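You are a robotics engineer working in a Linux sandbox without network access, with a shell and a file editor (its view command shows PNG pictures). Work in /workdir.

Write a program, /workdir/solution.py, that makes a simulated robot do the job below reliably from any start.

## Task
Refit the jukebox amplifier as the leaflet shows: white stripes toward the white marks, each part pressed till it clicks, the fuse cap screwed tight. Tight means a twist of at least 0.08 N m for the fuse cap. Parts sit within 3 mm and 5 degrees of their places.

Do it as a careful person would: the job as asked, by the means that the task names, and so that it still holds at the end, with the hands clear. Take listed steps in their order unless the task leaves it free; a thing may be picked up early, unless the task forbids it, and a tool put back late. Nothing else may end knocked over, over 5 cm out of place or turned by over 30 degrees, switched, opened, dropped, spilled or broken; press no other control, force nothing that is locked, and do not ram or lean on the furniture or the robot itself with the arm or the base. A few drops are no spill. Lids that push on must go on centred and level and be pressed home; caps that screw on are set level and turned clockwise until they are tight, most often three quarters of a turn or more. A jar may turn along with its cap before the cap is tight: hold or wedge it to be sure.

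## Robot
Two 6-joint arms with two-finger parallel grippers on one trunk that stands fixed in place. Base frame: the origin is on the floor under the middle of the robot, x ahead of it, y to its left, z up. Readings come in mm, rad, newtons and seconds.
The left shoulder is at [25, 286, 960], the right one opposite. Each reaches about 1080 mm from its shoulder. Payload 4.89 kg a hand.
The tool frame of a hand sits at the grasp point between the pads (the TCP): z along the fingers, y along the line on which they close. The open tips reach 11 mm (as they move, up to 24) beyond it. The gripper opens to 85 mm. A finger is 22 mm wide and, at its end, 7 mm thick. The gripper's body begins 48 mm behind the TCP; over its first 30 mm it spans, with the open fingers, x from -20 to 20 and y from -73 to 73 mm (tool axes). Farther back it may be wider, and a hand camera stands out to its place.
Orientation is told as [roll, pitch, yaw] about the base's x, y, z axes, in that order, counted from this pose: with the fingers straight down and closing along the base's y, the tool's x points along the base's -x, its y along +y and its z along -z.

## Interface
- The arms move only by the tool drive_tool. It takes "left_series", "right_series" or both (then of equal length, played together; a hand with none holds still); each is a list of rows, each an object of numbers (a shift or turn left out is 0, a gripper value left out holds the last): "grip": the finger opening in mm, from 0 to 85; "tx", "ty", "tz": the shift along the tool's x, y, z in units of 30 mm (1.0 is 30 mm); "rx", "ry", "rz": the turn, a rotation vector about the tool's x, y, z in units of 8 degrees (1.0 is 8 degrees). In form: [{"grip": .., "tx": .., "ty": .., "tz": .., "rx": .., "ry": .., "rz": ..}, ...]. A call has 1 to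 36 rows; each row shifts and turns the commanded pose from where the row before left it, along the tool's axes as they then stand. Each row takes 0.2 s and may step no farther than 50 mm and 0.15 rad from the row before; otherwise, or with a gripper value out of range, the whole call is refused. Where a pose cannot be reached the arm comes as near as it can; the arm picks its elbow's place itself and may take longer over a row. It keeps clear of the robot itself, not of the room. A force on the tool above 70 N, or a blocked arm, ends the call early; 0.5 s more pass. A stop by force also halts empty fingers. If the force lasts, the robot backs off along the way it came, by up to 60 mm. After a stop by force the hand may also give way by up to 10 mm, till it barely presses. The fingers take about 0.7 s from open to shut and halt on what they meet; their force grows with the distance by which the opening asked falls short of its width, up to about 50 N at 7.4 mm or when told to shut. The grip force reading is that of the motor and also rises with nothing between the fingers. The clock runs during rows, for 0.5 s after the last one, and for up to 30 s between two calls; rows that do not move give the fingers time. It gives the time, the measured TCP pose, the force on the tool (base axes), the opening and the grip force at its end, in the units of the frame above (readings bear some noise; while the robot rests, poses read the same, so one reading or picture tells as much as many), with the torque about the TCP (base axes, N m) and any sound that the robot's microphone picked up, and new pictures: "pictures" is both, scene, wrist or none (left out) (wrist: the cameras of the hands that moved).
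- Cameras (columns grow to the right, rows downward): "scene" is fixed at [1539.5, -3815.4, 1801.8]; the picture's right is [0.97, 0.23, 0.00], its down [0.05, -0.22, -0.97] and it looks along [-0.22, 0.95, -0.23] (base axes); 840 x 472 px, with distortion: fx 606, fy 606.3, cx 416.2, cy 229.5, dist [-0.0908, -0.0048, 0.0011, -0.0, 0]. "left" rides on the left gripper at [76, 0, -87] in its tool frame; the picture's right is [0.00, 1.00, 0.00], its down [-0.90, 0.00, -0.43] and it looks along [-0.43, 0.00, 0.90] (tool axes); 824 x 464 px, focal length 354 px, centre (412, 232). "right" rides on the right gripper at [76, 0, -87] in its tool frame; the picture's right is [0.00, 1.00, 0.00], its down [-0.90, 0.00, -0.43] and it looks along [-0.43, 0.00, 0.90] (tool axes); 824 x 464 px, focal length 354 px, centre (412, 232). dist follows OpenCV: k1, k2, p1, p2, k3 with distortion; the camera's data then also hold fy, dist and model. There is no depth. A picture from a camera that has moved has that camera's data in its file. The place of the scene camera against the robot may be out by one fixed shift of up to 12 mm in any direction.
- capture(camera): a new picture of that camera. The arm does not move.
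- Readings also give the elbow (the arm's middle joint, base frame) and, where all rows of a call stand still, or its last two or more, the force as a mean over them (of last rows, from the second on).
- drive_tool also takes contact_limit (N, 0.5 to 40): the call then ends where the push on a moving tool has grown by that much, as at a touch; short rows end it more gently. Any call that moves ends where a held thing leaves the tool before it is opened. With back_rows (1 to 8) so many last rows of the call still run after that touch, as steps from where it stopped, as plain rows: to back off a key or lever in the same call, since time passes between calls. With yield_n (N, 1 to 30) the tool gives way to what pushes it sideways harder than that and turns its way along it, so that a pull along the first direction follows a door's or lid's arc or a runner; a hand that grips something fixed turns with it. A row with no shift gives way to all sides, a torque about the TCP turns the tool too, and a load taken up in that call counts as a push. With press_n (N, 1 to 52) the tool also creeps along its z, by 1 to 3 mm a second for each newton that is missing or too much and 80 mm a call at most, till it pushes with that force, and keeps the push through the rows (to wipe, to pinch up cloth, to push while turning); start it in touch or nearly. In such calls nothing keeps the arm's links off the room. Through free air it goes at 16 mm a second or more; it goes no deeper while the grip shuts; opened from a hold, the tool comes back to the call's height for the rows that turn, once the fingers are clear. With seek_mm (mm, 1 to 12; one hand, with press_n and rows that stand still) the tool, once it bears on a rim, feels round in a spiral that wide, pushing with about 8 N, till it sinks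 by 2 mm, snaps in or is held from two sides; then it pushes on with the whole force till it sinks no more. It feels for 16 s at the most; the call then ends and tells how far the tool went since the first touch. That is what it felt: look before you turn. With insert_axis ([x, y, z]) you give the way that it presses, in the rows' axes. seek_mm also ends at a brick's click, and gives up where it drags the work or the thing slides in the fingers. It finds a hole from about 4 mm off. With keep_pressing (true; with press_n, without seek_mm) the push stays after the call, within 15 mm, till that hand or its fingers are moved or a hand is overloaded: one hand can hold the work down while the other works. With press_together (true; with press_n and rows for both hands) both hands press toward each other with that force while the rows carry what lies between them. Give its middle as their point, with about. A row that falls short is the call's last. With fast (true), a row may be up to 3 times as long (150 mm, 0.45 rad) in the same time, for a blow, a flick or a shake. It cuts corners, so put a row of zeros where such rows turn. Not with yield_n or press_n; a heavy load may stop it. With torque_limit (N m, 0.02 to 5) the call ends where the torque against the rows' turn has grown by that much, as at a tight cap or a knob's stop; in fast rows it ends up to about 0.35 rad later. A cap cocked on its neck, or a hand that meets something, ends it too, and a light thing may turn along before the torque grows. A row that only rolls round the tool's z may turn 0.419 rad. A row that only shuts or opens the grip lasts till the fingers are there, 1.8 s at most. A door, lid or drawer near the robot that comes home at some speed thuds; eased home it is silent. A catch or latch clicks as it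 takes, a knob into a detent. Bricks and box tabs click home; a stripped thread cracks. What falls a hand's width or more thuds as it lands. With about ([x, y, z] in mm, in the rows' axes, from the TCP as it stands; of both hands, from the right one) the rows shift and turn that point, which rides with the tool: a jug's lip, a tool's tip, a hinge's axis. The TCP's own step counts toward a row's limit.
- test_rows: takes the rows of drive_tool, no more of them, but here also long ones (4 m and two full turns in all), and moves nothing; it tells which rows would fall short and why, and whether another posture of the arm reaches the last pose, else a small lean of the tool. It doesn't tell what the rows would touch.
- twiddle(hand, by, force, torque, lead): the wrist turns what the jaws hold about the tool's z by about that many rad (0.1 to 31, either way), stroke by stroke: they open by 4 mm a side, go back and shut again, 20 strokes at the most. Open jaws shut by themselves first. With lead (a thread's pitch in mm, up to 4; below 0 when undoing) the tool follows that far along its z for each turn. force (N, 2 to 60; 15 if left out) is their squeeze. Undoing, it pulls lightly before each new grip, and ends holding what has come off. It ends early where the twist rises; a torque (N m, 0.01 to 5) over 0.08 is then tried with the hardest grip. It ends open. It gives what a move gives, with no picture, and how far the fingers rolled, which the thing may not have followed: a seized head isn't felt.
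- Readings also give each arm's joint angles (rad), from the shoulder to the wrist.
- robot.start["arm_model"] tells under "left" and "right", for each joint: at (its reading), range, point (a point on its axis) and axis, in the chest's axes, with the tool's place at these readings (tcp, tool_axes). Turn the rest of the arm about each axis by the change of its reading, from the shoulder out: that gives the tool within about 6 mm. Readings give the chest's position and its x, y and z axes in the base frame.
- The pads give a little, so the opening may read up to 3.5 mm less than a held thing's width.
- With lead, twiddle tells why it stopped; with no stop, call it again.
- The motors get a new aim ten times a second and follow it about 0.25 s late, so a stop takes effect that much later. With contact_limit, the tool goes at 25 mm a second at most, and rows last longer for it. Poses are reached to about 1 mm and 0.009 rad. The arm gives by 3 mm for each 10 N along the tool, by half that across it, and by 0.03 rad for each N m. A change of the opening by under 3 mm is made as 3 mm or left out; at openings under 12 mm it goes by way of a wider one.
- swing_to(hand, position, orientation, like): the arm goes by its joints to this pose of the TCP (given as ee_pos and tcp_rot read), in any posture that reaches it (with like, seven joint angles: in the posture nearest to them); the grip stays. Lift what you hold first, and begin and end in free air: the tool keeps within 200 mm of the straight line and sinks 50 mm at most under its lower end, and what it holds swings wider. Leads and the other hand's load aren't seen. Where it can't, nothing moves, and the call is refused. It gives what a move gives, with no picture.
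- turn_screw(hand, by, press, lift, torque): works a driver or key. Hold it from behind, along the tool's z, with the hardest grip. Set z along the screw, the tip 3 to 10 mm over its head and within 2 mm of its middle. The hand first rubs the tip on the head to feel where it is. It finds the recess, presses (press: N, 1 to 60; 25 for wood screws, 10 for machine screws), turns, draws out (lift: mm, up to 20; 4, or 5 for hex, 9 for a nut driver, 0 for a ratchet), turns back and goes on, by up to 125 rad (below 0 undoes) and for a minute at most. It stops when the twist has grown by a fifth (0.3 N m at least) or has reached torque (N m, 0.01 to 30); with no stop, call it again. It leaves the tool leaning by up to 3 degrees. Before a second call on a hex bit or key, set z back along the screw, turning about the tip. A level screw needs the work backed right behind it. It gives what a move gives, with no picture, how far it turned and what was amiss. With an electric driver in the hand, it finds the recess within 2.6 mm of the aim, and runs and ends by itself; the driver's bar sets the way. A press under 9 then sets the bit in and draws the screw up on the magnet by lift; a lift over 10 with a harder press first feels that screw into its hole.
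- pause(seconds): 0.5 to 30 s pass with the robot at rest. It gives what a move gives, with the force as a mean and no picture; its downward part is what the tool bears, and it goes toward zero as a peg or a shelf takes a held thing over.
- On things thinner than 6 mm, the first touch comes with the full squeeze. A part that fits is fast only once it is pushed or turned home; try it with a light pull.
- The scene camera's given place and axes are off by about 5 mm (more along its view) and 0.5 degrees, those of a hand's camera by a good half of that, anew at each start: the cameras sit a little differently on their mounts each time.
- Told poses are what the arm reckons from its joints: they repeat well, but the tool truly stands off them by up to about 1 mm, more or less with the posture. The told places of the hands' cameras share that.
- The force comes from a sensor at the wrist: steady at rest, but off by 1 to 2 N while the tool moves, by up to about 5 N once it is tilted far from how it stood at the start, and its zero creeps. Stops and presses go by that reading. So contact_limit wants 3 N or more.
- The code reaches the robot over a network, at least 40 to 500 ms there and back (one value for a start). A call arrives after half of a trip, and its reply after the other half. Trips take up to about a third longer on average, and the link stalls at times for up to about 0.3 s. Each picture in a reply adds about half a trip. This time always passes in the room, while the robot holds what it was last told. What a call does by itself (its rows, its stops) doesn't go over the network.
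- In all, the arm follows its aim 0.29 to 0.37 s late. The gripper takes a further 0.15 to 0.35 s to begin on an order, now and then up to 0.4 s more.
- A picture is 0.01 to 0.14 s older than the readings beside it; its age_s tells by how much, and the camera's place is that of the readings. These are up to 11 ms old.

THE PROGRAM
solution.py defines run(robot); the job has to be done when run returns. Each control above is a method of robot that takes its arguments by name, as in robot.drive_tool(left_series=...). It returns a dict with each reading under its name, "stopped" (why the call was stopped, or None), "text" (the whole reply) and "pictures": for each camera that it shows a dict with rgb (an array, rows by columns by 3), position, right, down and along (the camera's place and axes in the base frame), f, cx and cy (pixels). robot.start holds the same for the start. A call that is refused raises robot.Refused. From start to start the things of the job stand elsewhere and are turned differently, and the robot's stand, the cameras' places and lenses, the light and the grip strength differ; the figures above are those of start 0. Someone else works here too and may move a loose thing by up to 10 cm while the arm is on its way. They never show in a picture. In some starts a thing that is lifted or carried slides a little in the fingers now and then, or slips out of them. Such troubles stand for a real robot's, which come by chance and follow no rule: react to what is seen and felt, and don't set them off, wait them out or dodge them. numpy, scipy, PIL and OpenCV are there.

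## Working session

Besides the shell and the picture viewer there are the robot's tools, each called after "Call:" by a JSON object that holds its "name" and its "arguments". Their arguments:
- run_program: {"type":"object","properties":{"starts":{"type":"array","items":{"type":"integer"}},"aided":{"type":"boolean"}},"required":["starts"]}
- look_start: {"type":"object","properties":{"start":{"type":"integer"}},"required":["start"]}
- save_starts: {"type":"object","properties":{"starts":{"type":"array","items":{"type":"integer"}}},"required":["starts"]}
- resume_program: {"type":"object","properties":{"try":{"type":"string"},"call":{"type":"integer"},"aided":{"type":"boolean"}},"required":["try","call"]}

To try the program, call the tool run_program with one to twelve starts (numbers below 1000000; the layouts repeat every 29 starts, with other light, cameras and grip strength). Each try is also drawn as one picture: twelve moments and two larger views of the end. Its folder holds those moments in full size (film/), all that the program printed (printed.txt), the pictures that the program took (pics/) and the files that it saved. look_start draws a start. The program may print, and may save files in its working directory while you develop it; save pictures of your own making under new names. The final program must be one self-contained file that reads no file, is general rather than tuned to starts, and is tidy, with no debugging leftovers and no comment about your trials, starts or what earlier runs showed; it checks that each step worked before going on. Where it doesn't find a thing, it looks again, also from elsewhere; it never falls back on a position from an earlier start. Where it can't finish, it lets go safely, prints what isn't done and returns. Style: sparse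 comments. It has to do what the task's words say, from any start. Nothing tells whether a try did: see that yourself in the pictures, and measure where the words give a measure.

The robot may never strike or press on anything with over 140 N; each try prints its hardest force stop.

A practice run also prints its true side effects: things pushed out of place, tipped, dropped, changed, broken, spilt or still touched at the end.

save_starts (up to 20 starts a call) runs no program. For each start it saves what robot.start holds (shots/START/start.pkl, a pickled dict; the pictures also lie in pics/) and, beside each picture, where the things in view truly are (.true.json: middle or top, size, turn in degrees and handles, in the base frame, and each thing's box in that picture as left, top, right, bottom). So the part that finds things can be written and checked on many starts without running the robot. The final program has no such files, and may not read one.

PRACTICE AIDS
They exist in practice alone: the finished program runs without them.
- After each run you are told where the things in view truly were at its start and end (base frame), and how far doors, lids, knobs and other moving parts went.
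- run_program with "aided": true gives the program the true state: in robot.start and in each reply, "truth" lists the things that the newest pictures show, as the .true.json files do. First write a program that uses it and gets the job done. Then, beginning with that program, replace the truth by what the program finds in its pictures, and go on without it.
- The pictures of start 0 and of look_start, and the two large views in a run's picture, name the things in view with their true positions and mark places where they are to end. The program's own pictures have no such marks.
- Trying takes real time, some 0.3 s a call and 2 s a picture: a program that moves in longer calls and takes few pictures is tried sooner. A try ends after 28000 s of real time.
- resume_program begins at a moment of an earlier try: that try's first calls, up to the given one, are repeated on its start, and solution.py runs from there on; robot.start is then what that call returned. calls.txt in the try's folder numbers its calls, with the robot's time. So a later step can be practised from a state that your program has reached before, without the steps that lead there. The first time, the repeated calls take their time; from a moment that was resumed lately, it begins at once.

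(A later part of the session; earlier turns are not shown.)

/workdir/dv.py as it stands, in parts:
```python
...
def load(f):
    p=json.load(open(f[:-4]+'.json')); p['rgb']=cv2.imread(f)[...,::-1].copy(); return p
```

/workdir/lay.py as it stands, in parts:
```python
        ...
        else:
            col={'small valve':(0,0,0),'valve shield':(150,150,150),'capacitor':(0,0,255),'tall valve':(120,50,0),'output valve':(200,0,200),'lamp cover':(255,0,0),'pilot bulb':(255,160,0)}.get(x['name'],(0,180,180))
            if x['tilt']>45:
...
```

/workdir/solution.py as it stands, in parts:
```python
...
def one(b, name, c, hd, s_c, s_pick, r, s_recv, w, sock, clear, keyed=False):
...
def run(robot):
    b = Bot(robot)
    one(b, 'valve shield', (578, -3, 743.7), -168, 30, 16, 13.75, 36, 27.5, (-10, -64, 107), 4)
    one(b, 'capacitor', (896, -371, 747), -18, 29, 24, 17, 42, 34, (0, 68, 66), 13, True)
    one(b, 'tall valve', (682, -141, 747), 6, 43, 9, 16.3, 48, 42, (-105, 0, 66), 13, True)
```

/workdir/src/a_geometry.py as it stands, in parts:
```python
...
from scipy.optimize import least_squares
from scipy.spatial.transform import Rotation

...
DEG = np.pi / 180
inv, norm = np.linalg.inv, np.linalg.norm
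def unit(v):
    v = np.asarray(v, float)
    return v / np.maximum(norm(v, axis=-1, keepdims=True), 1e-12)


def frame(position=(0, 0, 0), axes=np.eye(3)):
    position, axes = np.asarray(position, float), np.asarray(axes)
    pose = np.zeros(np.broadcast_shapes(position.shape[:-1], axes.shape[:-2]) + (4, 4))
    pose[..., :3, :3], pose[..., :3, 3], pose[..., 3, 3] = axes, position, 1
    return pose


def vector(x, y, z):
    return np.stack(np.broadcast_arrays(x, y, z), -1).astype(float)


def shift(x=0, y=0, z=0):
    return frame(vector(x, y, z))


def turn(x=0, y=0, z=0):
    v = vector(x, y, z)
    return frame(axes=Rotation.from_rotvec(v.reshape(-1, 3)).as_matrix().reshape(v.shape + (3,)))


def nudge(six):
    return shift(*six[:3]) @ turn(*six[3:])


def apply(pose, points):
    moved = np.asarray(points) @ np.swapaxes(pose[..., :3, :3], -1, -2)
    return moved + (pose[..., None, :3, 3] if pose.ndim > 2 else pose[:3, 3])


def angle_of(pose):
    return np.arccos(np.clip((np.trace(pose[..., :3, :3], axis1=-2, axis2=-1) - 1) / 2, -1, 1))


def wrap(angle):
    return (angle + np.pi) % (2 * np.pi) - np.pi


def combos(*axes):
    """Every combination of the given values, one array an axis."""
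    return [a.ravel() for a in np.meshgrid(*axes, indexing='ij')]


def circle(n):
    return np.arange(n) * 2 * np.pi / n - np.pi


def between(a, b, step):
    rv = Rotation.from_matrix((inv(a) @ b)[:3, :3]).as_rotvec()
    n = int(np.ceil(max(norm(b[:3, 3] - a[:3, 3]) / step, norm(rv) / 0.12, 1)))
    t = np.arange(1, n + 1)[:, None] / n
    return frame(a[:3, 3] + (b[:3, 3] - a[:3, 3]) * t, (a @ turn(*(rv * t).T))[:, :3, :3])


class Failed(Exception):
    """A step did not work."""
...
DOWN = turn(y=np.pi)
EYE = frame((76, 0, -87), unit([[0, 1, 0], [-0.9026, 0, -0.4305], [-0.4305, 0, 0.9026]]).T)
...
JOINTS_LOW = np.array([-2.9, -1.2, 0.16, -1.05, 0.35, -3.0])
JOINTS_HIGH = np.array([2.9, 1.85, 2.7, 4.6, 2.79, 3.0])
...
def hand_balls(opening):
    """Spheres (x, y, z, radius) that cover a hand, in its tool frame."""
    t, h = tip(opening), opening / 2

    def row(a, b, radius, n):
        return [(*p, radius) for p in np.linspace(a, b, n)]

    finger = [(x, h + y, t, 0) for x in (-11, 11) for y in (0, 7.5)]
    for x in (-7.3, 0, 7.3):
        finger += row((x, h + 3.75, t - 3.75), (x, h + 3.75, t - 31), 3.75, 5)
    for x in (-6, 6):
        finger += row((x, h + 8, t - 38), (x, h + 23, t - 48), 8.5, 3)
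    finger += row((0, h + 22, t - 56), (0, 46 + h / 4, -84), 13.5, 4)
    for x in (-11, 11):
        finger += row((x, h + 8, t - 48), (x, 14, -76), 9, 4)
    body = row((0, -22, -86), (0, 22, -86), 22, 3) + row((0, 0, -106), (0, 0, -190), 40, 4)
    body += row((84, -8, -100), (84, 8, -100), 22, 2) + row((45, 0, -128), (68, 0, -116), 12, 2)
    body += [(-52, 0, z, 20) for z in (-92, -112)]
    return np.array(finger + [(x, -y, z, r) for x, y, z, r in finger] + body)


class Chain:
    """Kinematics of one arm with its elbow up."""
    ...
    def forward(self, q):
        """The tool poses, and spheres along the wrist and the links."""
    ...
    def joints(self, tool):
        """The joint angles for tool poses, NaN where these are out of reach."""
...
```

View /workdir/view/m.png

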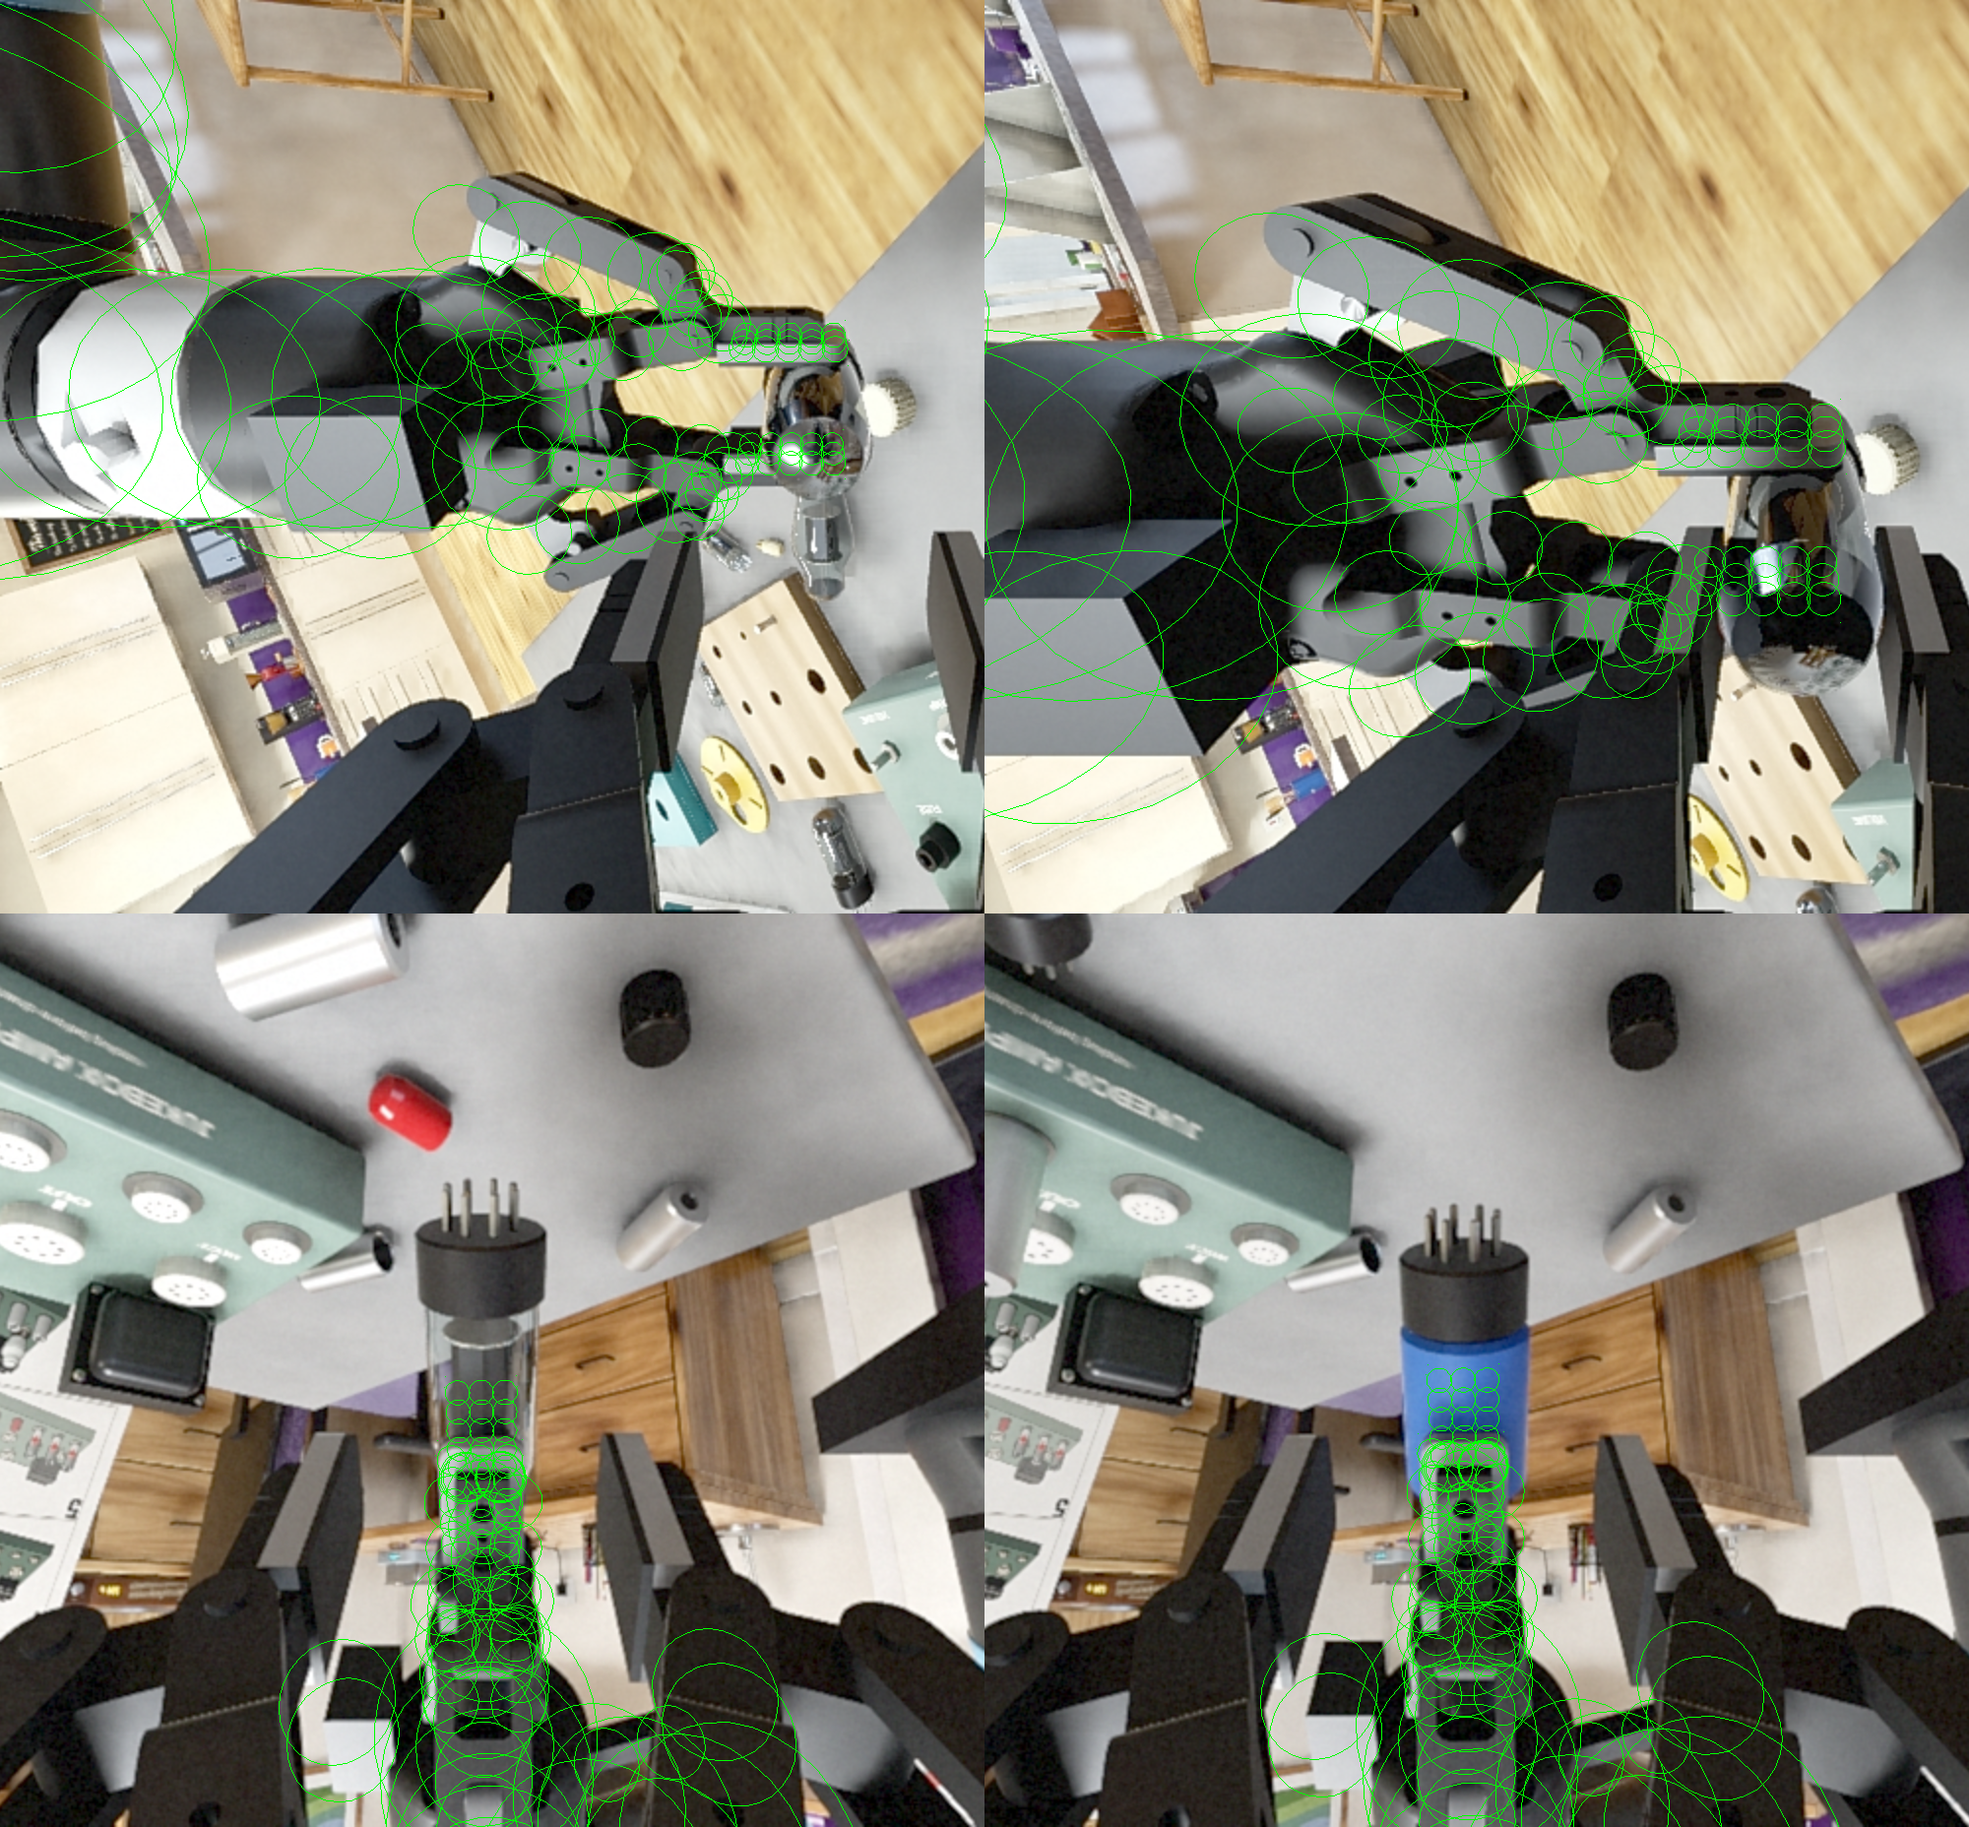

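```bash
cd /workdir; python3 - <<'E'
s=open('src/a_geometry.py').read()
i=s.index("    for x in (-6, 6):"); j=s.index("    body = row((0, -22")
s=s[:i]+'''    for x in (-6.5, 6.5):
        finger += row((x, h + 7.6, t - 39), (x, h + 16, t - 45), 8, 2)
        finger += row((x, h + 25.6, t - 51), (x, 55 + h / 5, t - 88 - h / 4), 8, 5)
    for x in (-11.5, 11.5):
        finger += row((x, h + 7.6, t - 45), (x, 13, -77), 8.5, 5)
    finger += [(0, 44, -80, 13)]
'''+s[j:]
s=s.replace("row((0, -22, -86), (0, 22, -86), 22, 3)","row((0, -18, -88), (0, 18, -88), 24, 3)").replace("row((0, 0, -106), (0, 0, -190), 40, 4)","row((0, 0, -112), (0, 0, -190), 40, 4)")
open('src/a_geometry.py','w').write(s)
E
cat > src/b_model.py <<'E'
# ---------------------------------------------------------------- the parts and the chassis

@dataclass(frozen=True)
class Kind:
    """A solid of revolution. Its frame has z from foot to top, and x toward the stripe if it has one."""
    name: str
    profile: tuple      # (z, radius) from the foot up
    zones: tuple        # (z up to which it goes, material)
    side_grip: float    # z at the middle of fingers that take it from the side
    top_grip: float     # z at the tips of fingers that take it from the top
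    stands: bool = False
    keyed: bool = False

    @property
    def length(self):
        return self.profile[-1][0]

    @property
    def girth(self):
        return max(r for _, r in self.profile)

    def radius(self, z):
        return np.interp(z, *np.transpose(self.profile))

    def width(self, low, high):
        return 2 * self.radius(np.linspace(low, high, 30)).max()

    def balls(self):
        z = np.linspace(0, self.length, int(self.length / 4) + 1)
        r = np.minimum(self.radius(z), np.minimum(z, self.length - z) + 0.3 * self.radius(z))
        return np.column_stack([0 * z, 0 * z, z, r])


OCTAL = ((0, 9.5), (10, 9.5), (10, 16.25), (28, 16.25))
BULB = Kind('pilot bulb', ((0, 3), (7, 3), (7, 5.2), (22, 5.2), (26, 3.5)), ((7, 'brass'), (26, 'cream')), 2, 15)
FUSE = Kind('fuse', ((0, 3), (32, 3)), ((32, 'metal'),), 6, 20, stands=True)
KNOB = Kind('volume knob', ((0, 15), (20, 15)), ((20, 'cream'),), -3, 4, stands=True)
COVER = Kind('lamp cover', ((0, 11), (30, 11), (35, 9), (37, 4)), ((37, 'red'),), 4, 17)
FUSE_CAP = Kind('fuse cap', ((0, 12.5), (25, 12.5)), ((25, 'black'),), -1, 12, stands=True)
SMALL = Kind('small valve', ((0, 6.4), (7, 6.4), (7, 10.3), (45, 10.3), (50, 6.5), (52, 1)),
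             ((7, 'pins'), (52, 'glass')), 14, 28)
SHIELD = Kind('valve shield', ((0, 13.75), (58.5, 13.75), (60, 12.25)), ((60, 'metal'),), 16, 34)
CAPACITOR = Kind('capacitor', OCTAL + ((28, 17), (76.5, 17), (78, 15.5)),
                 ((10, 'pins'), (28, 'black'), (78, 'blue')), 34, 50, keyed=True)
OUTPUT = Kind('output valve', OCTAL + ((28, 15), (77, 15), (85, 11.5), (88, 3)),
              ((10, 'pins'), (28, 'black'), (88, 'glass')), 40, 58, keyed=True)
TALL = Kind('tall valve', OCTAL + ((28, 15), (65, 21), (72, 21), (88, 14), (98, 13.7), (104, 8), (106, 2)),
            ((10, 'pins'), (28, 'brown'), (106, 'glass')), 19, 58, keyed=True)


@dataclass(frozen=True)
class Seat:
    """A place in the chassis frame: x along it, y to its back, z up from the table."""
    kind: Kind
    x: float
    y: float
    z: float        # of the part's foot when it is home
    mouth: float    # the highest that the foot can touch anything

    def pose(self):
        return shift(self.x, self.y, self.z) @ turn(z=-90 * DEG)


SMALL_SOCKETS = ((-120, -64), (-65, -64), (-10, -64))
OCTAL_SOCKETS = ((0, 68), (-35, 0), (35, 0), (-105, 0))
JOB = ([Seat(BULB, 52, -66, 56, 64), Seat(FUSE, 112, -6, 54, 74),
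        Seat(KNOB, 115, -64, 58, 72), Seat(COVER, 52, -66, 55, 82), Seat(FUSE_CAP, 112, -6, 66, 86)]
       + [Seat(SMALL, x, y, 55.1, 62.1) for x, y in SMALL_SOCKETS]
       + [Seat(SHIELD, x, y, 55, 107) for x, y in SMALL_SOCKETS]
       + [Seat(kind, x, y, 56.2, 66.2) for kind, (x, y) in zip((CAPACITOR, OUTPUT, OUTPUT, TALL), OCTAL_SOCKETS)])
KINDS = list(dict.fromkeys(seat.kind for seat in JOB))
USUAL_TABLE, DECK, BLOCK_TOP = 730, 50, 18


@dataclass
class Solid:
    """A box, or a cylinder along z."""
    pose: np.ndarray
    half: tuple
    round: bool = False


def chassis_solids(pose):
    posts = ([(x, y, 18.5, 66.2) for x, y in OCTAL_SOCKETS] + [(x, y, 12, 62.1) for x, y in SMALL_SOCKETS]
             + [(52, -66, 8, 64), (115, -64, 3, 72), (112, -6, 10, 64), (112, -6, 7.3, 74)])
    return ([Solid(pose @ shift(z=DECK / 2), (150, 95, DECK / 2))]
            + [Solid(pose @ shift(x, 60, 57), (35, 25, 57)) for x in (-105, 105)]
            + [Solid(pose @ shift(x, y, top / 2), (r, r, top / 2), True) for x, y, r, top in posts])


def part_solid(kind, pose):
    return Solid(pose @ shift(z=kind.length / 2), (kind.girth, kind.girth, kind.length / 2), True)


def placed(pose, balls):
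    centres = apply(pose, balls[:, :3])
    return np.concatenate([centres, np.broadcast_to(balls[:, 3:], centres.shape[:-1] + (1,))], -1)


def gap_to_solids(balls, solids, far=40.0):
    """The least gap, up to far, of each set of spheres (..., n, 4) to the solids."""
    flat = balls.reshape(-1, 4)
    gaps = np.full(len(flat), far)
    for solid in solids:
        p = np.abs((flat[:, :3] - solid.pose[:3, 3]) @ solid.pose[:3, :3])
        near = np.flatnonzero((p - solid.half).max(1) - flat[:, 3] < far)
        p = p[near]
        d = np.column_stack([norm(p[:, :2], axis=1), p[:, 2]]) - solid.half[1:] if solid.round else p - solid.half
        distance = norm(np.maximum(d, 0), axis=1) + np.minimum(d.max(1), 0)
        gaps[near] = np.minimum(gaps[near], distance - flat[near, 3])
    return gaps.reshape(balls.shape[:-1]).min(-1)


def gap_to_balls(balls, others):
    """The least gap of each set of spheres (..., n, 4) to other spheres."""
    a, b = balls[..., :3], others[..., :3]
    square = (a * a).sum(-1)[..., None] + (b * b).sum(-1)[..., None, :] - 2 * a @ np.swapaxes(b, -1, -2)
    return (np.sqrt(np.maximum(square, 0)) - balls[..., 3:] - others[..., None, :, 3]).min((-1, -2))


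E
cat > src/c_view.py <<'E'
# ---------------------------------------------------------------- pictures

class View:
    """A hand camera's picture, with the pixels that the robot itself covers."""

    def __init__(self, picture, arm, robot_balls):
        self.rgb, self.hand, self.tool, self.mount = picture['rgb'], arm.name, arm.measured, arm.mount
        self.focal, self.centre = picture['f'], np.array([picture['cx'], picture['cy']]) - 0.5
        self.robot_balls = robot_balls

    @property
    def camera(self):
        return self.tool @ EYE @ nudge(self.mount)

    def project(self, points, camera=None):
        p = apply(inv(self.camera if camera is None else camera), points)
        return p[..., :2] / np.maximum(p[..., 2:], 1e-3) * self.focal + self.centre


def aimed(target, direction, distance, roll):
    """Tool poses whose camera looks along direction and has the target clear of the fingers."""
    along = unit(direction)
    right = unit(np.cross(along, vector(np.cos(roll), np.sin(roll), 0)))
    camera = frame(target - along * np.reshape(distance, (-1, 1)), np.stack([right, np.cross(along, right), along], -1))
    return camera @ turn(x=-10 * DEG) @ inv(EYE)


E
cat > src/e_motion.py <<'E'
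# ---------------------------------------------------------------- moving

MARGIN = 12
TRUNK = [Solid(shift(-40, 0, 750), (170, 250, 750))]


class Arm:
    def __init__(self, name, start):
        self.name = name
        side = 1 if name == 'left' else -1
        self.chain = Chain(side, np.add(start['chest position'], start['arm_model'][name]['point'][0]))
        self.mount = np.zeros(6)
        self.load = None
        self.read(start)
        self.aim = self.measured

    def read(self, reply):
        def value(key):
            return np.asarray(reply[f'{self.name}_{key}'], float)

        self.measured = frame(value('ee_pos'), Rotation.from_euler('xyz', value('tcp_rot')).as_matrix()) @ DOWN
        self.q = np.delete(value('joint angles'), 2)
        self.opening, self.force, self.torque = float(value('width')), value('force'), value('torque')

    def balls(self, q, opening=None):
        tool, links = self.chain.forward(q)
        own = hand_balls(min(self.opening, 85) if opening is None else opening)
        if self.load:
            own = np.vstack([own, placed(self.load.pose, self.load.kind.balls())])
        return np.concatenate([placed(tool, own), links], -2)


class Mover:
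    """Plans and makes moves that keep clear of the scene."""

    def __init__(self, robot, scene):
        self.robot, self.scene = robot, scene
        self.arms = [Arm(name, robot.start) for name in ('left', 'right')]
        self.random = np.random.default_rng(0)

    def other(self, arm):
        return self.arms[arm is self.arms[0]]

    def gaps(self, arm, q, opening=None, alone=False, ignore=()):
        balls = arm.balls(q, opening)
        gaps = np.minimum(self.scene.gaps(balls, ignore), gap_to_solids(balls[..., :-2, :], TRUNK))
        if not alone:
            other = self.other(arm)
            gaps = np.minimum(gaps, gap_to_balls(balls, other.balls(other.q)))
        return gaps

    def first_free(self, arm, poses, costs, margin=MARGIN, **options):
        """Yields the indices of the poses that are in reach and clear, the cheapest first."""
        q = arm.chain.joints(poses)
        order = [i for i in np.argsort(costs, kind='stable') if np.isfinite(q[i, 0] + costs[i])]
        for k in range(0, len(order), 40):
            batch = np.array(order[k:k + 40])
            yield from batch[self.gaps(arm, q[batch], **options) >= margin]

    def sweep(self, arm, a, b):
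        """Joint angles from a to b, in steps that a row can take."""
        t = np.linspace(0, 1, 41)
        poses = arm.chain.forward(a + (b - a) * t[:, None])[0]
        steps = inv(poses[:-1]) @ poses[1:]
        length = np.r_[0, np.cumsum(np.maximum(norm(steps[:, :3, 3], axis=1) / 42, angle_of(steps) / 0.13) + 1e-6)]
        t = np.interp(np.linspace(0, length[-1], int(length[-1]) + 2), length, t)
        return a + (b - a) * t[1:, None]

    def route(self, arm, goal):
        """Joint waypoints to the goal."""
        start = arm.q
        ends = self.gaps(arm, np.array([start, goal]))
        places = arm.chain.forward(np.array([start, goal]))[0]

        def clear(a, b):
            q = np.linspace(a, b, 3 * len(self.sweep(arm, a, b)) + 1)
            away = norm(arm.chain.forward(q)[0][:, None, :3, 3] - places[:, :3, 3], axis=-1)
            return (self.gaps(arm, q) >= np.minimum(MARGIN, (ends - 1 + 0.1 * away).min(1))).all()

        if clear(start, goal):
            return [goal]
        lifts = [shift(z=z) @ shift(*-back * unit((p[:3, 3] - arm.chain.base) * [1, 1, 0])) @ p
                 for p in places for z, back in ((60, 0), (130, 30), (220, 100), (300, 200))]
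        nodes = [q for q in arm.chain.joints(np.array(lifts)) if np.isfinite(q[0])]
        for spread in (0.0, 0.3, 0.6):
            mix = self.random.random((14, 1))
            extra = start * mix + goal * (1 - mix) + spread * self.random.normal(size=(14, 6))
            extra[:, 1] -= self.random.uniform(0.1, 0.6, 14)
            nodes += list(np.clip(extra, JOINTS_LOW, JOINTS_HIGH))
            nodes = [q for q, gap in zip(nodes, self.gaps(arm, np.array(nodes))) if gap > MARGIN]
            path = shortest_path([start, goal] + nodes, clear)
            if path:
                return path
        raise Failed(f'no clear way for the {arm.name} arm')

    def take(self, reply):
        for arm in self.arms:
            arm.read(reply)
        return reply

    def drive(self, arm, rows, **options):
        for k in range(0, len(rows), 36):
            reply = self.take(self.robot.drive_tool(**{arm.name + '_series': rows[k:k + 36]}, **options))
            if reply['stopped']:
                arm.aim = arm.measured
                break
        return reply

    def follow(self, arm, poses, **options):
        steps = inv(np.concatenate([arm.aim[None], poses[:-1]])) @ poses
        turns = Rotation.from_matrix(steps[:, :3, :3]).as_rotvec() / (8 * DEG)
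        rows = [dict(zip(('tx', 'ty', 'tz', 'rx', 'ry', 'rz'), map(float, [*step[:3, 3] / 30, *rv])))
                for step, rv in zip(steps, turns)]
        arm.aim = poses[-1]
        return self.drive(arm, rows, **options)

    def straight(self, arm, pose, step=30, **options):
        return self.follow(arm, np.concatenate([between(arm.aim, pose, step), [pose]]), **options)

    def go(self, arm, pose):
        goal, q, poses = arm.chain.joints(pose), arm.q, []
        for point in self.route(arm, goal):
            poses += list(arm.chain.forward(np.vstack([self.sweep(arm, q, point), point]))[0])
            q = point
        return self.follow(arm, np.array(poses))

    def grip(self, arm, opening):
        return self.drive(arm, [{'grip': float(np.clip(opening, 0, 85))}])

    def picture(self, arm):
        picture = self.robot.capture(camera=arm.name)['pictures'][arm.name]
        return self.view(arm, picture)

    def view(self, arm, picture):
        return View(picture, arm, np.vstack([a.balls(a.q) for a in self.arms]))


def shortest_path(nodes, clear):
    """The way from the first node to the second, testing only those legs that a shortest way uses."""
    nodes = np.array(nodes)
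    cost = norm((nodes[:, None] - nodes) * [3, 3, 2, 1, 1, 0.5], axis=-1) + 0.5
    cost[0, 1] = cost[1, 0] = np.inf
    tested = set()
    while True:
        before = dijkstra(cost, indices=0, return_predecessors=True)[1]
        path = [1]
        while path[0] > 0:
            path.insert(0, before[path[0]])
        if path[0] < 0:
            return None
        for a, b in zip(path, path[1:]):
            if (a, b) not in tested and not clear(nodes[a], nodes[b]):
                cost[a, b] = cost[b, a] = np.inf
                break
            tested.add((a, b))
        else:
            return list(nodes[path[1:]])


E
sed -i 's/^from scipy.spatial.transform import Rotation/from scipy.sparse.csgraph import dijkstra\nfrom scipy.spatial.transform import Rotation/' src/a_geometry.py
cat > src/x_collect.py <<'E'
import pickle, time
class Scene0:
    def __init__(s): s.solids = [Solid(shift(800, 0, 365), (1000, 1500, 365))]
    def gaps(s, balls, ignore): return gap_to_solids(balls, s.solids)
def run(robot):
    sc = Scene0(); m = Mover(robot, sc); log = []
    ch = [t for t in robot.start['truth'] if 'chassis' in t['name']][0]
    C = shift(*ch['centre'][:2], 730) @ turn(z=ch['yaw'] * DEG); W = C if abs(ch['yaw']) < 110 else C @ turn(z=np.pi)
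    sc.solids += chassis_solids(C) + [Solid(W @ shift(400, 300, 140), (800, 140, 140)), Solid(W @ shift(400, 250, 50), (800, 140, 50)), Solid(W @ shift(900, 0, 140), (450, 600, 140))]
    for a in m.arms: log.append(('start', m.view(a, robot.start['pictures'][a.name]), robot.start['truth']))
    def snap(a, tag):
        r = robot.capture(camera=a.name); log.append((tag, m.view(a, r['pictures'][a.name]), r['truth']))
    def park(a):
        s = a.chain.side; m.go(a, shift(420, s * 520, 1100) @ DOWN)
    def look(a, target, dist, roll0, tilt0=0, az0=0, rw=1):
        tilt, az, roll = combos(np.radians([0, 10, 20, 30, 40, 50]), circle(12), circle(24))
        d = vector(np.sin(tilt) * np.cos(az), np.sin(tilt) * np.sin(az), -np.cos(tilt))
        P = aimed(target, d, dist, roll)
        want = vector(np.sin(tilt0) * np.cos(az0), np.sin(tilt0) * np.sin(az0), -np.cos(tilt0))
        cost = 3 * norm(d - want, axis=1) + rw * np.abs(wrap(roll - roll0))
        for i in m.first_free(a, P, cost, 25, alone=True): return cost[i], P[i]
        return 99, None
    yaw = np.arctan2(W[1, 1], W[0, 1]); plan = {'left': [], 'right': []}
    for u, v in [(-320, -230), (-320, 20), (-80, 20), (-80, -230), (160, -230), (160, 20), (400, 20), (400, -230)]:
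        o = [(look(a, apply(W, [u, v, 0]), 400, yaw), a) for a in m.arms]
        (c, P), a = min(o, key=lambda x: x[0][0] + norm(x[0][1][:3, 3] - x[1].chain.base) / 3000 if x[0][1] is not None else 99); print(u, v, a.name, round(c, 2))
        if P is not None: plan[a.name].append(P)
    for a in m.arms:
        park(m.other(a))
        for P in plan[a.name]:
            r = m.go(a, P); snap(a, 'survey')
            if r['stopped']: print(r['stopped'])
        for k, (dist, tilt, az, roll) in enumerate([(270, 0, 0, 0), (200, 20, 0, 90), (190, 25, 90, 180), (200, 20, 0, -90), (170, 25, -90, 0)]):
            c, P = look(a, apply(W, [-30, -20, 60]), dist, yaw + roll * DEG, tilt * DEG, yaw + az * DEG, 3); print(a.name, k, round(c, 2))
            if P is not None:
                r = m.go(a, P); snap(a, 'calib')
                if r['stopped']: print(r['stopped'])
    pickle.dump([(t, v.__dict__, tr) for t, v, tr in log], open('log.pkl', 'wb'))
E
cat src/a_geometry.py src/b_model.py src/c_view.py src/e_motion.py src/x_collect.py > solution.py
```

```text
(no output)
```

Call:
{"name": "run_program", "arguments": {"starts": [0,11], "aided": true}}

```text
start 0: the program ran to its end; ended at 86 s after 40 calls; force stops 0; side effects: none; picture: runs/018_start0/film.png
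truly, at the start (base frame, mm): amplifier chassis middle [752.0, 80.0, 787.0], turned -45.0 degrees; cartridge fuse middle [793.0, -194.0, 750.0], turned -45.0 degrees; small valve middle [834.0, -319.0, 740.0], turned 178.0 degrees; valve shield middle [416.0, 179.0, 744.0], turned -18.0 degrees; small valve middle [763.0, -262.0, 740.0], turned 83.0 degrees; valve shield middle [611.0, 220.0, 744.0], turned 115.0 degrees; small valve middle [930.0, -291.0, 740.0], turned -65.0 degrees; valve shield middle [578.0, -3.0, 744.0], turned -72.0 degrees; capacitor middle [896.0, -371.0, 747.0], turned 72.0 degrees; tall valve middle [682.0, -141.0, 750.0], turned 121.0 degrees; output valve middle [1004.0, -118.0, 746.0], turned -57.0 degrees; output valve middle [651.0, -48.0, 746.0], turned -17.0 degrees; fuse cap middle [453.0, 27.0, 742.0], turned 22.0 degrees; pilot bulb middle [739.0, -211.0, 735.0], turned -77.0 degrees; lamp cover middle [555.0, 79.0, 741.0], turned -46.0 degrees; volume knob middle [590.0, -101.0, 740.0], turned -2.0 degrees
truly, at the end (base frame, mm): amplifier chassis middle [752.0, 80.0, 787.0], turned -45.0 degrees; cartridge fuse middle [793.0, -194.0, 750.0], turned -45.0 degrees; small valve middle [834.0, -319.0, 740.0], turned 178.0 degrees; valve shield middle [416.0, 179.0, 744.0], turned -18.0 degrees; small valve middle [763.0, -262.0, 740.0], turned 83.0 degrees; valve shield middle [611.0, 220.0, 744.0], turned 115.0 degrees; small valve middle [930.0, -291.0, 740.0], turned -65.0 degrees; valve shield middle [578.0, -3.0, 744.0], turned -72.0 degrees; capacitor middle [896.0, -371.0, 747.0], turned 72.0 degrees; tall valve middle [682.0, -141.0, 750.0], turned 121.0 degrees; output valve middle [1004.0, -118.0, 746.0],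 turned -57.0 degrees; output valve middle [651.0, -48.0, 746.0], turned -17.0 degrees; lamp cover middle [555.0, 79.0, 741.0], turned -46.0 degrees; volume knob middle [590.0, -101.0, 740.0], turned -2.0 degrees; amplifier leaflet middle [960.0, 188.0, 863.0], turned -46.0 degrees; valve block middle [875.0, -190.0, 739.0], turned -45.0 degrees
-320 -230 left 0.52
-320 20 left 0.0
-80 20 left 0.0
-80 -230 right 0.0
160 -230 right 0.0
160 20 right 0.0
400 20 right 0.52
400 -230 right 0.52
left 0 0.0
left 1 0.27
left 2 0.4
left 3 0.27
left 4 0.4
right 0 0.0
right 1 0.27
right 2 0.91
right 3 0.27
right 4 0.4

start 11: the program ran to its end; ended at 92 s after 41 calls; force stops 0; side effects: none; picture: runs/018_start11/film.png
truly, at the start (base frame, mm): amplifier chassis middle [647.0, -441.0, 787.0], turned -92.0 degrees; cartridge fuse middle [473.0, -648.0, 750.0], turned -90.0 degrees; small valve middle [422.0, -630.0, 740.0], turned 90.0 degrees; valve shield middle [407.0, -210.0, 744.0], turned 27.0 degrees; small valve middle [507.0, -427.0, 740.0], turned -45.0 degrees; valve shield middle [583.0, -163.0, 744.0], turned -59.0 degrees; small valve middle [408.0, -707.0, 740.0], turned -142.0 degrees; valve shield middle [492.0, -305.0, 744.0], turned 126.0 degrees; capacitor middle [446.0, -861.0, 749.0], turned -126.0 degrees; tall valve middle [761.0, -779.0, 750.0], turned 129.0 degrees; output valve middle [465.0, -510.0, 746.0], turned 67.0 degrees; output valve middle [714.0, -664.0, 746.0], turned 173.0 degrees; fuse cap middle [412.0, -329.0, 742.0], turned 88.0 degrees; pilot bulb middle [468.0, -573.0, 735.0], turned -67.0 degrees; lamp cover middle [493.0, -229.0, 741.0], turned -22.0 degrees; volume knob middle [484.0, -134.0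, 740.0], turned 171.0 degrees
truly, at the end (base frame, mm): amplifier chassis middle [647.0, -441.0, 787.0], turned -92.0 degrees; cartridge fuse middle [473.0, -648.0, 750.0], turned -90.0 degrees; valve shield middle [407.0, -210.0, 744.0], turned 27.0 degrees; small valve middle [507.0, -427.0, 740.0], turned -45.0 degrees; valve shield middle [583.0, -163.0, 744.0], turned -59.0 degrees; small valve middle [408.0, -707.0, 740.0], turned -142.0 degrees; valve shield middle [492.0, -305.0, 744.0], turned 126.0 degrees; capacitor middle [446.0, -861.0, 749.0], turned -126.0 degrees; tall valve middle [761.0, -779.0, 750.0], turned 129.0 degrees; output valve middle [465.0, -510.0, 746.0], turned 67.0 degrees; output valve middle [714.0, -664.0, 746.0], turned 173.0 degrees; lamp cover middle [493.0, -229.0, 741.0], turned -22.0 degrees; amplifier leaflet middle [878.0, -467.0, 863.0], turned -90.0 degrees; valve block middle [535.0, -703.0, 739.0], turned -90.0 degrees
-320 -230 right 0.23
-320 20 right 0.03
-80 20 right 0.03
-80 -230 right 0.03
160 -230 right 0.82
160 20 right 0.03
400 20 right 0.56
400 -230 right 0.56
left 0 0.63
left 1 1.35
left 2 2.48
left 3 0.14
left 4 0.37
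right 0 0.1
right 1 0.14
right 2 0.37
right 3 0.14
right 4 0.37
```

```bash
cd /workdir; cat > dev.py <<'E'
import pickle, glob, json, time, sys, os
for _f in sorted(glob.glob('/workdir/src/[a-f]_*.py')): exec(compile(open(_f).read(), _f, 'exec'))
np.set_printoptions(suppress=True, precision=2, linewidth=170)
def mkview(d):
    v = View.__new__(View); v.__dict__.update(d); return v
def data(s):
    log = pickle.load(open(f'/workdir/data/{s}.pkl', 'rb')); T = {}
    for _, _, tr in log:
        for t in tr: T[(t['name'], tuple(t['centre']))] = t
    return [(t, mkview(v)) for t, v, _ in log], list(T.values())
def save(ims, cols, f='m', scale=1):
    ims = [np.clip(i, 0, 255).astype(np.uint8) for i in ims]; ims = [np.dstack([i] * 3) if i.ndim == 2 else i for i in ims]
    h, w = max(i.shape[0] for i in ims), max(i.shape[1] for i in ims)
    ims = [cv2.copyMakeBorder(i, 0, h - i.shape[0] + 2, 0, w - i.shape[1] + 2, 0) for i in ims]
    ims += [ims[0] * 0] * (-len(ims) % cols)
    im = np.vstack([np.hstack(ims[k:k + cols]) for k in range(0, len(ims), cols)])
    cv2.imwrite(f'/workdir/view/{f}.png', cv2.resize(im, None, fx=scale, fy=scale, interpolation=cv2.INTER_AREA if scale < 1 else cv2.INTER_CUBIC)[..., ::-1])
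def label(im, t, p=(3, 12), c=(255, 255, 0), s=.4):
    im = np.ascontiguousarray(im); cv2.putText(im, str(t), p, 0, s, c, 1, cv2.LINE_AA); return im
E
mkdir -p data; cp runs/018_start0/log.pkl data/0.pkl; cp runs/018_start11/log.pkl data/11.pkl; python3 - <<'E'
from dev import *
L,T=data(0); print([(t['name'],t['centre'],t['size']) for t in T if not any(k in t['name'] for k in ('valve','fuse','bulb','knob','cover','capac'))])
save([v.rgb for t,v in L if t=='survey']+[v.rgb for t,v in L if t=='calib'][:4],3,scale=.8)
E
```

```text
[('amplifier chassis', [752.0, 80.0, 787.0], [300.0, 190.0, 114.0]), ('amplifier leaflet', [960.0, 188.0, 863.0], [420.0, 193.0, 265.0]), ('window wheel', [1068.0, -283.0, 741.0], [108.0, 105.0, 22.0]), ('round dog treat', [906.0, -409.0, 736.0], [21.0, 20.0, 12.0])]
```

View /workdir/view/m.png

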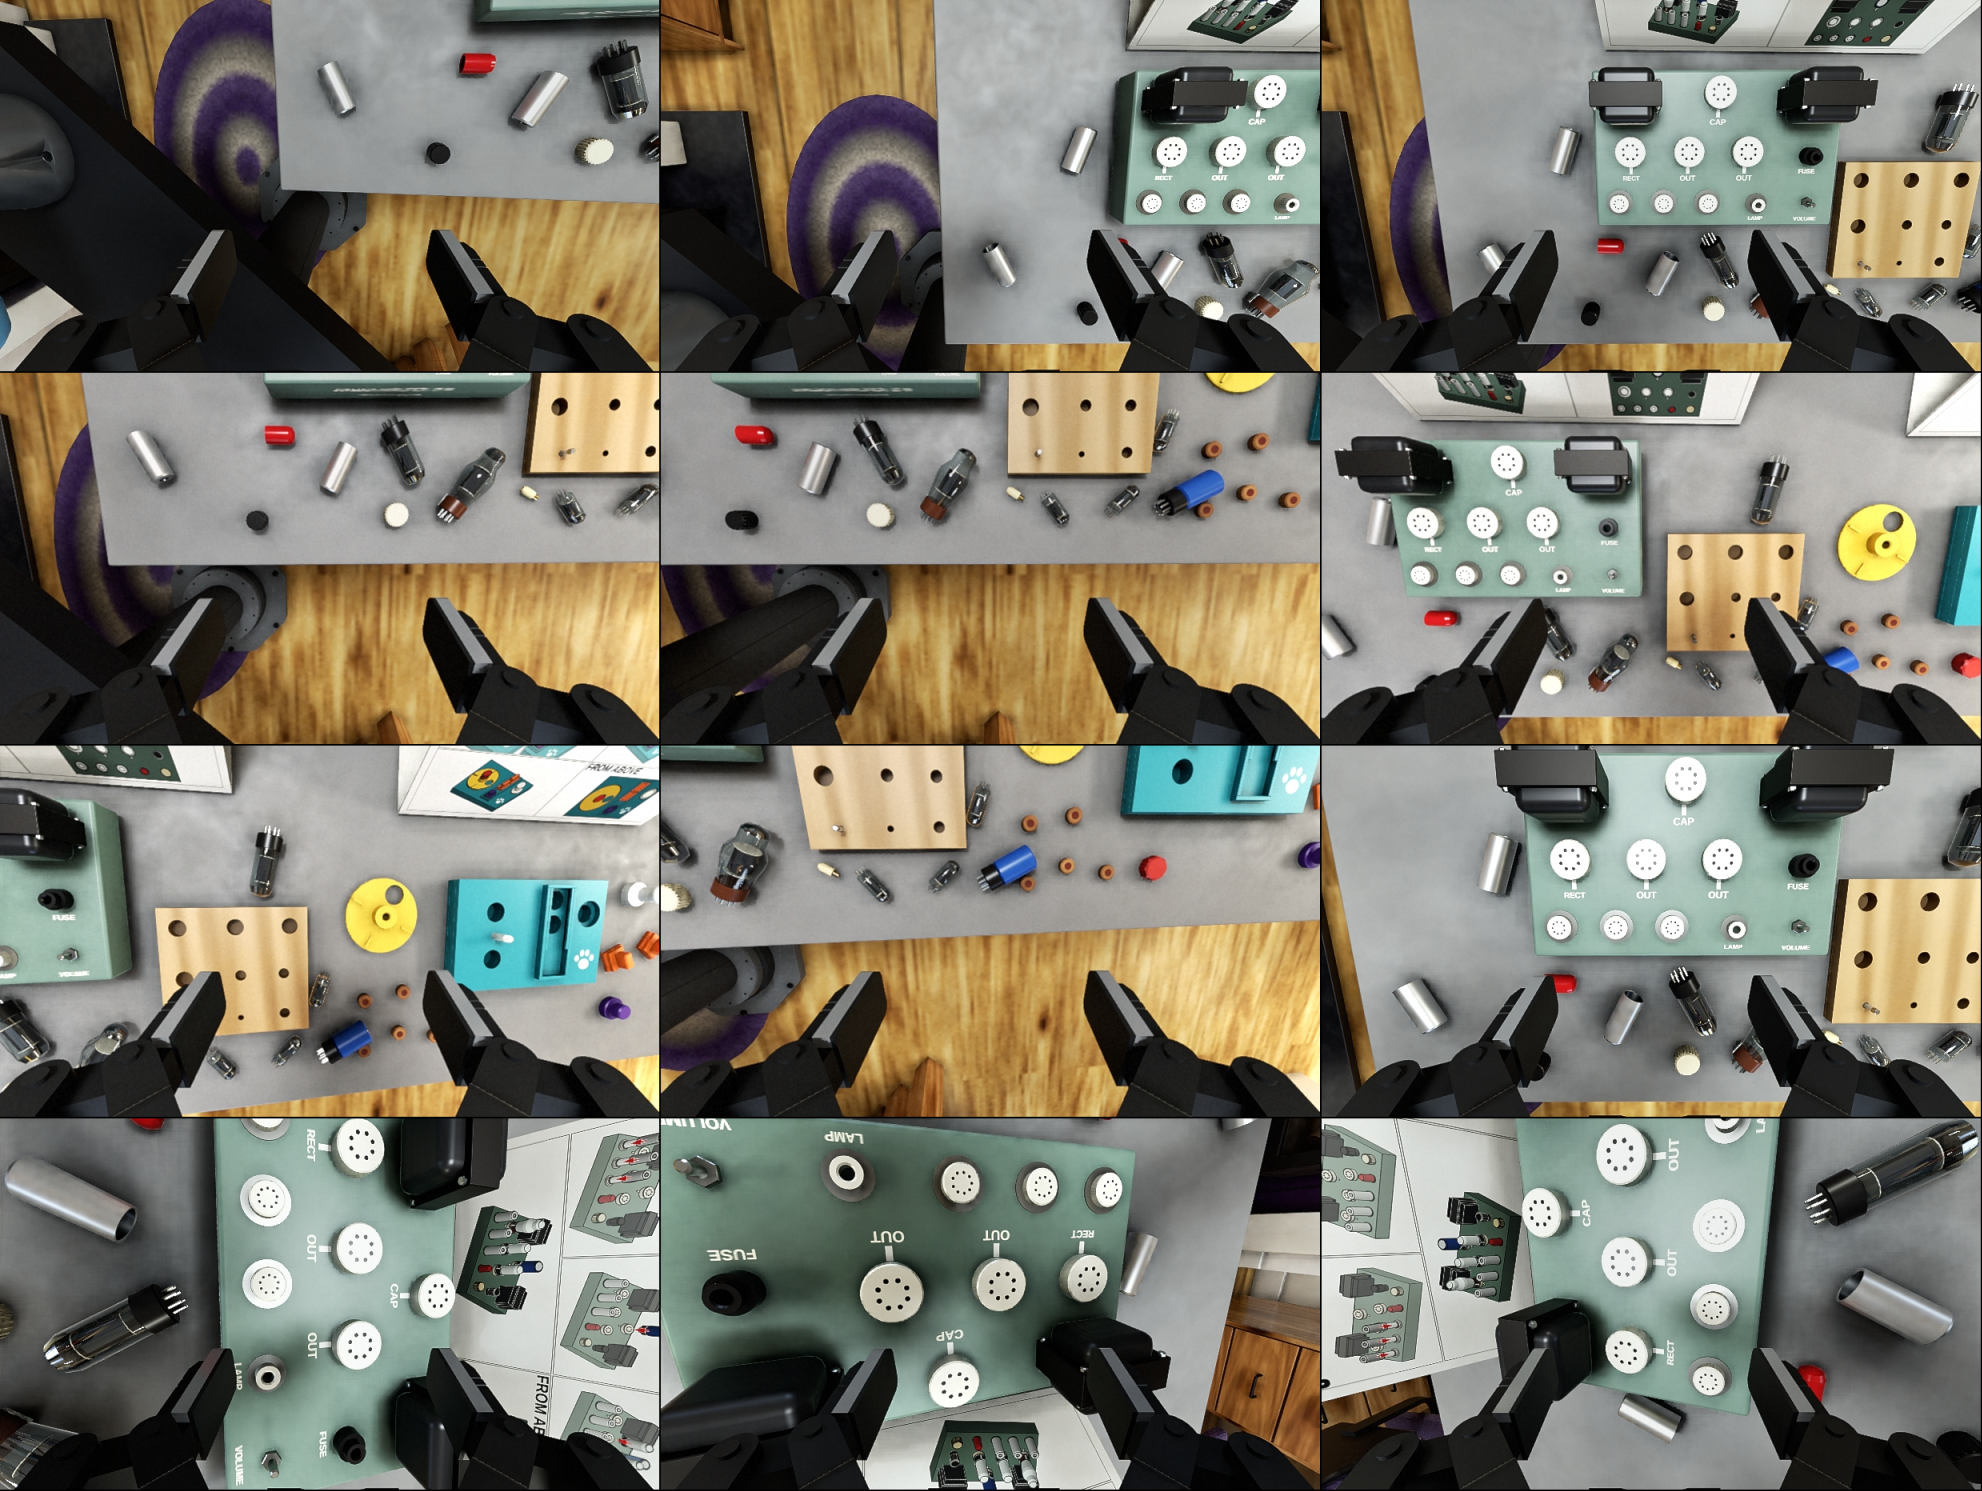

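```bash
cd /workdir
python3 - <<'E'
s=open('/workdir/src/x_collect.py').read()
s=s.replace("[(-320, -230), (-320, 20), (-80, 20), (-80, -230), (160, -230), (160, 20), (400, 20), (400, -230)]","[(-260, -170), (-260, 70), (-30, 70), (-30, -170), (200, -170), (200, 70), (430, 70), (430, -170)]")
s=s.replace("; print(u, v, a.name, round(c, 2))","").replace("; print(a.name, k, round(c, 2))","")
open('/workdir/src/x_collect.py','w').write(s)
s=open('/workdir/src/e_motion.py').read()
s=s.replace("TRUNK = [Solid(shift(-40, 0, 750), (170, 250, 750))]","TRUNK = [Solid(shift(-40, 0, 750), (170, 250, 750)), Solid(shift(0, 0, 900), (150, 510, 120))]")
open('/workdir/src/e_motion.py','w').write(s)
E
cat src/a_geometry.py src/b_model.py src/c_view.py src/e_motion.py src/x_collect.py > solution.py
```

```text
(no output)
```

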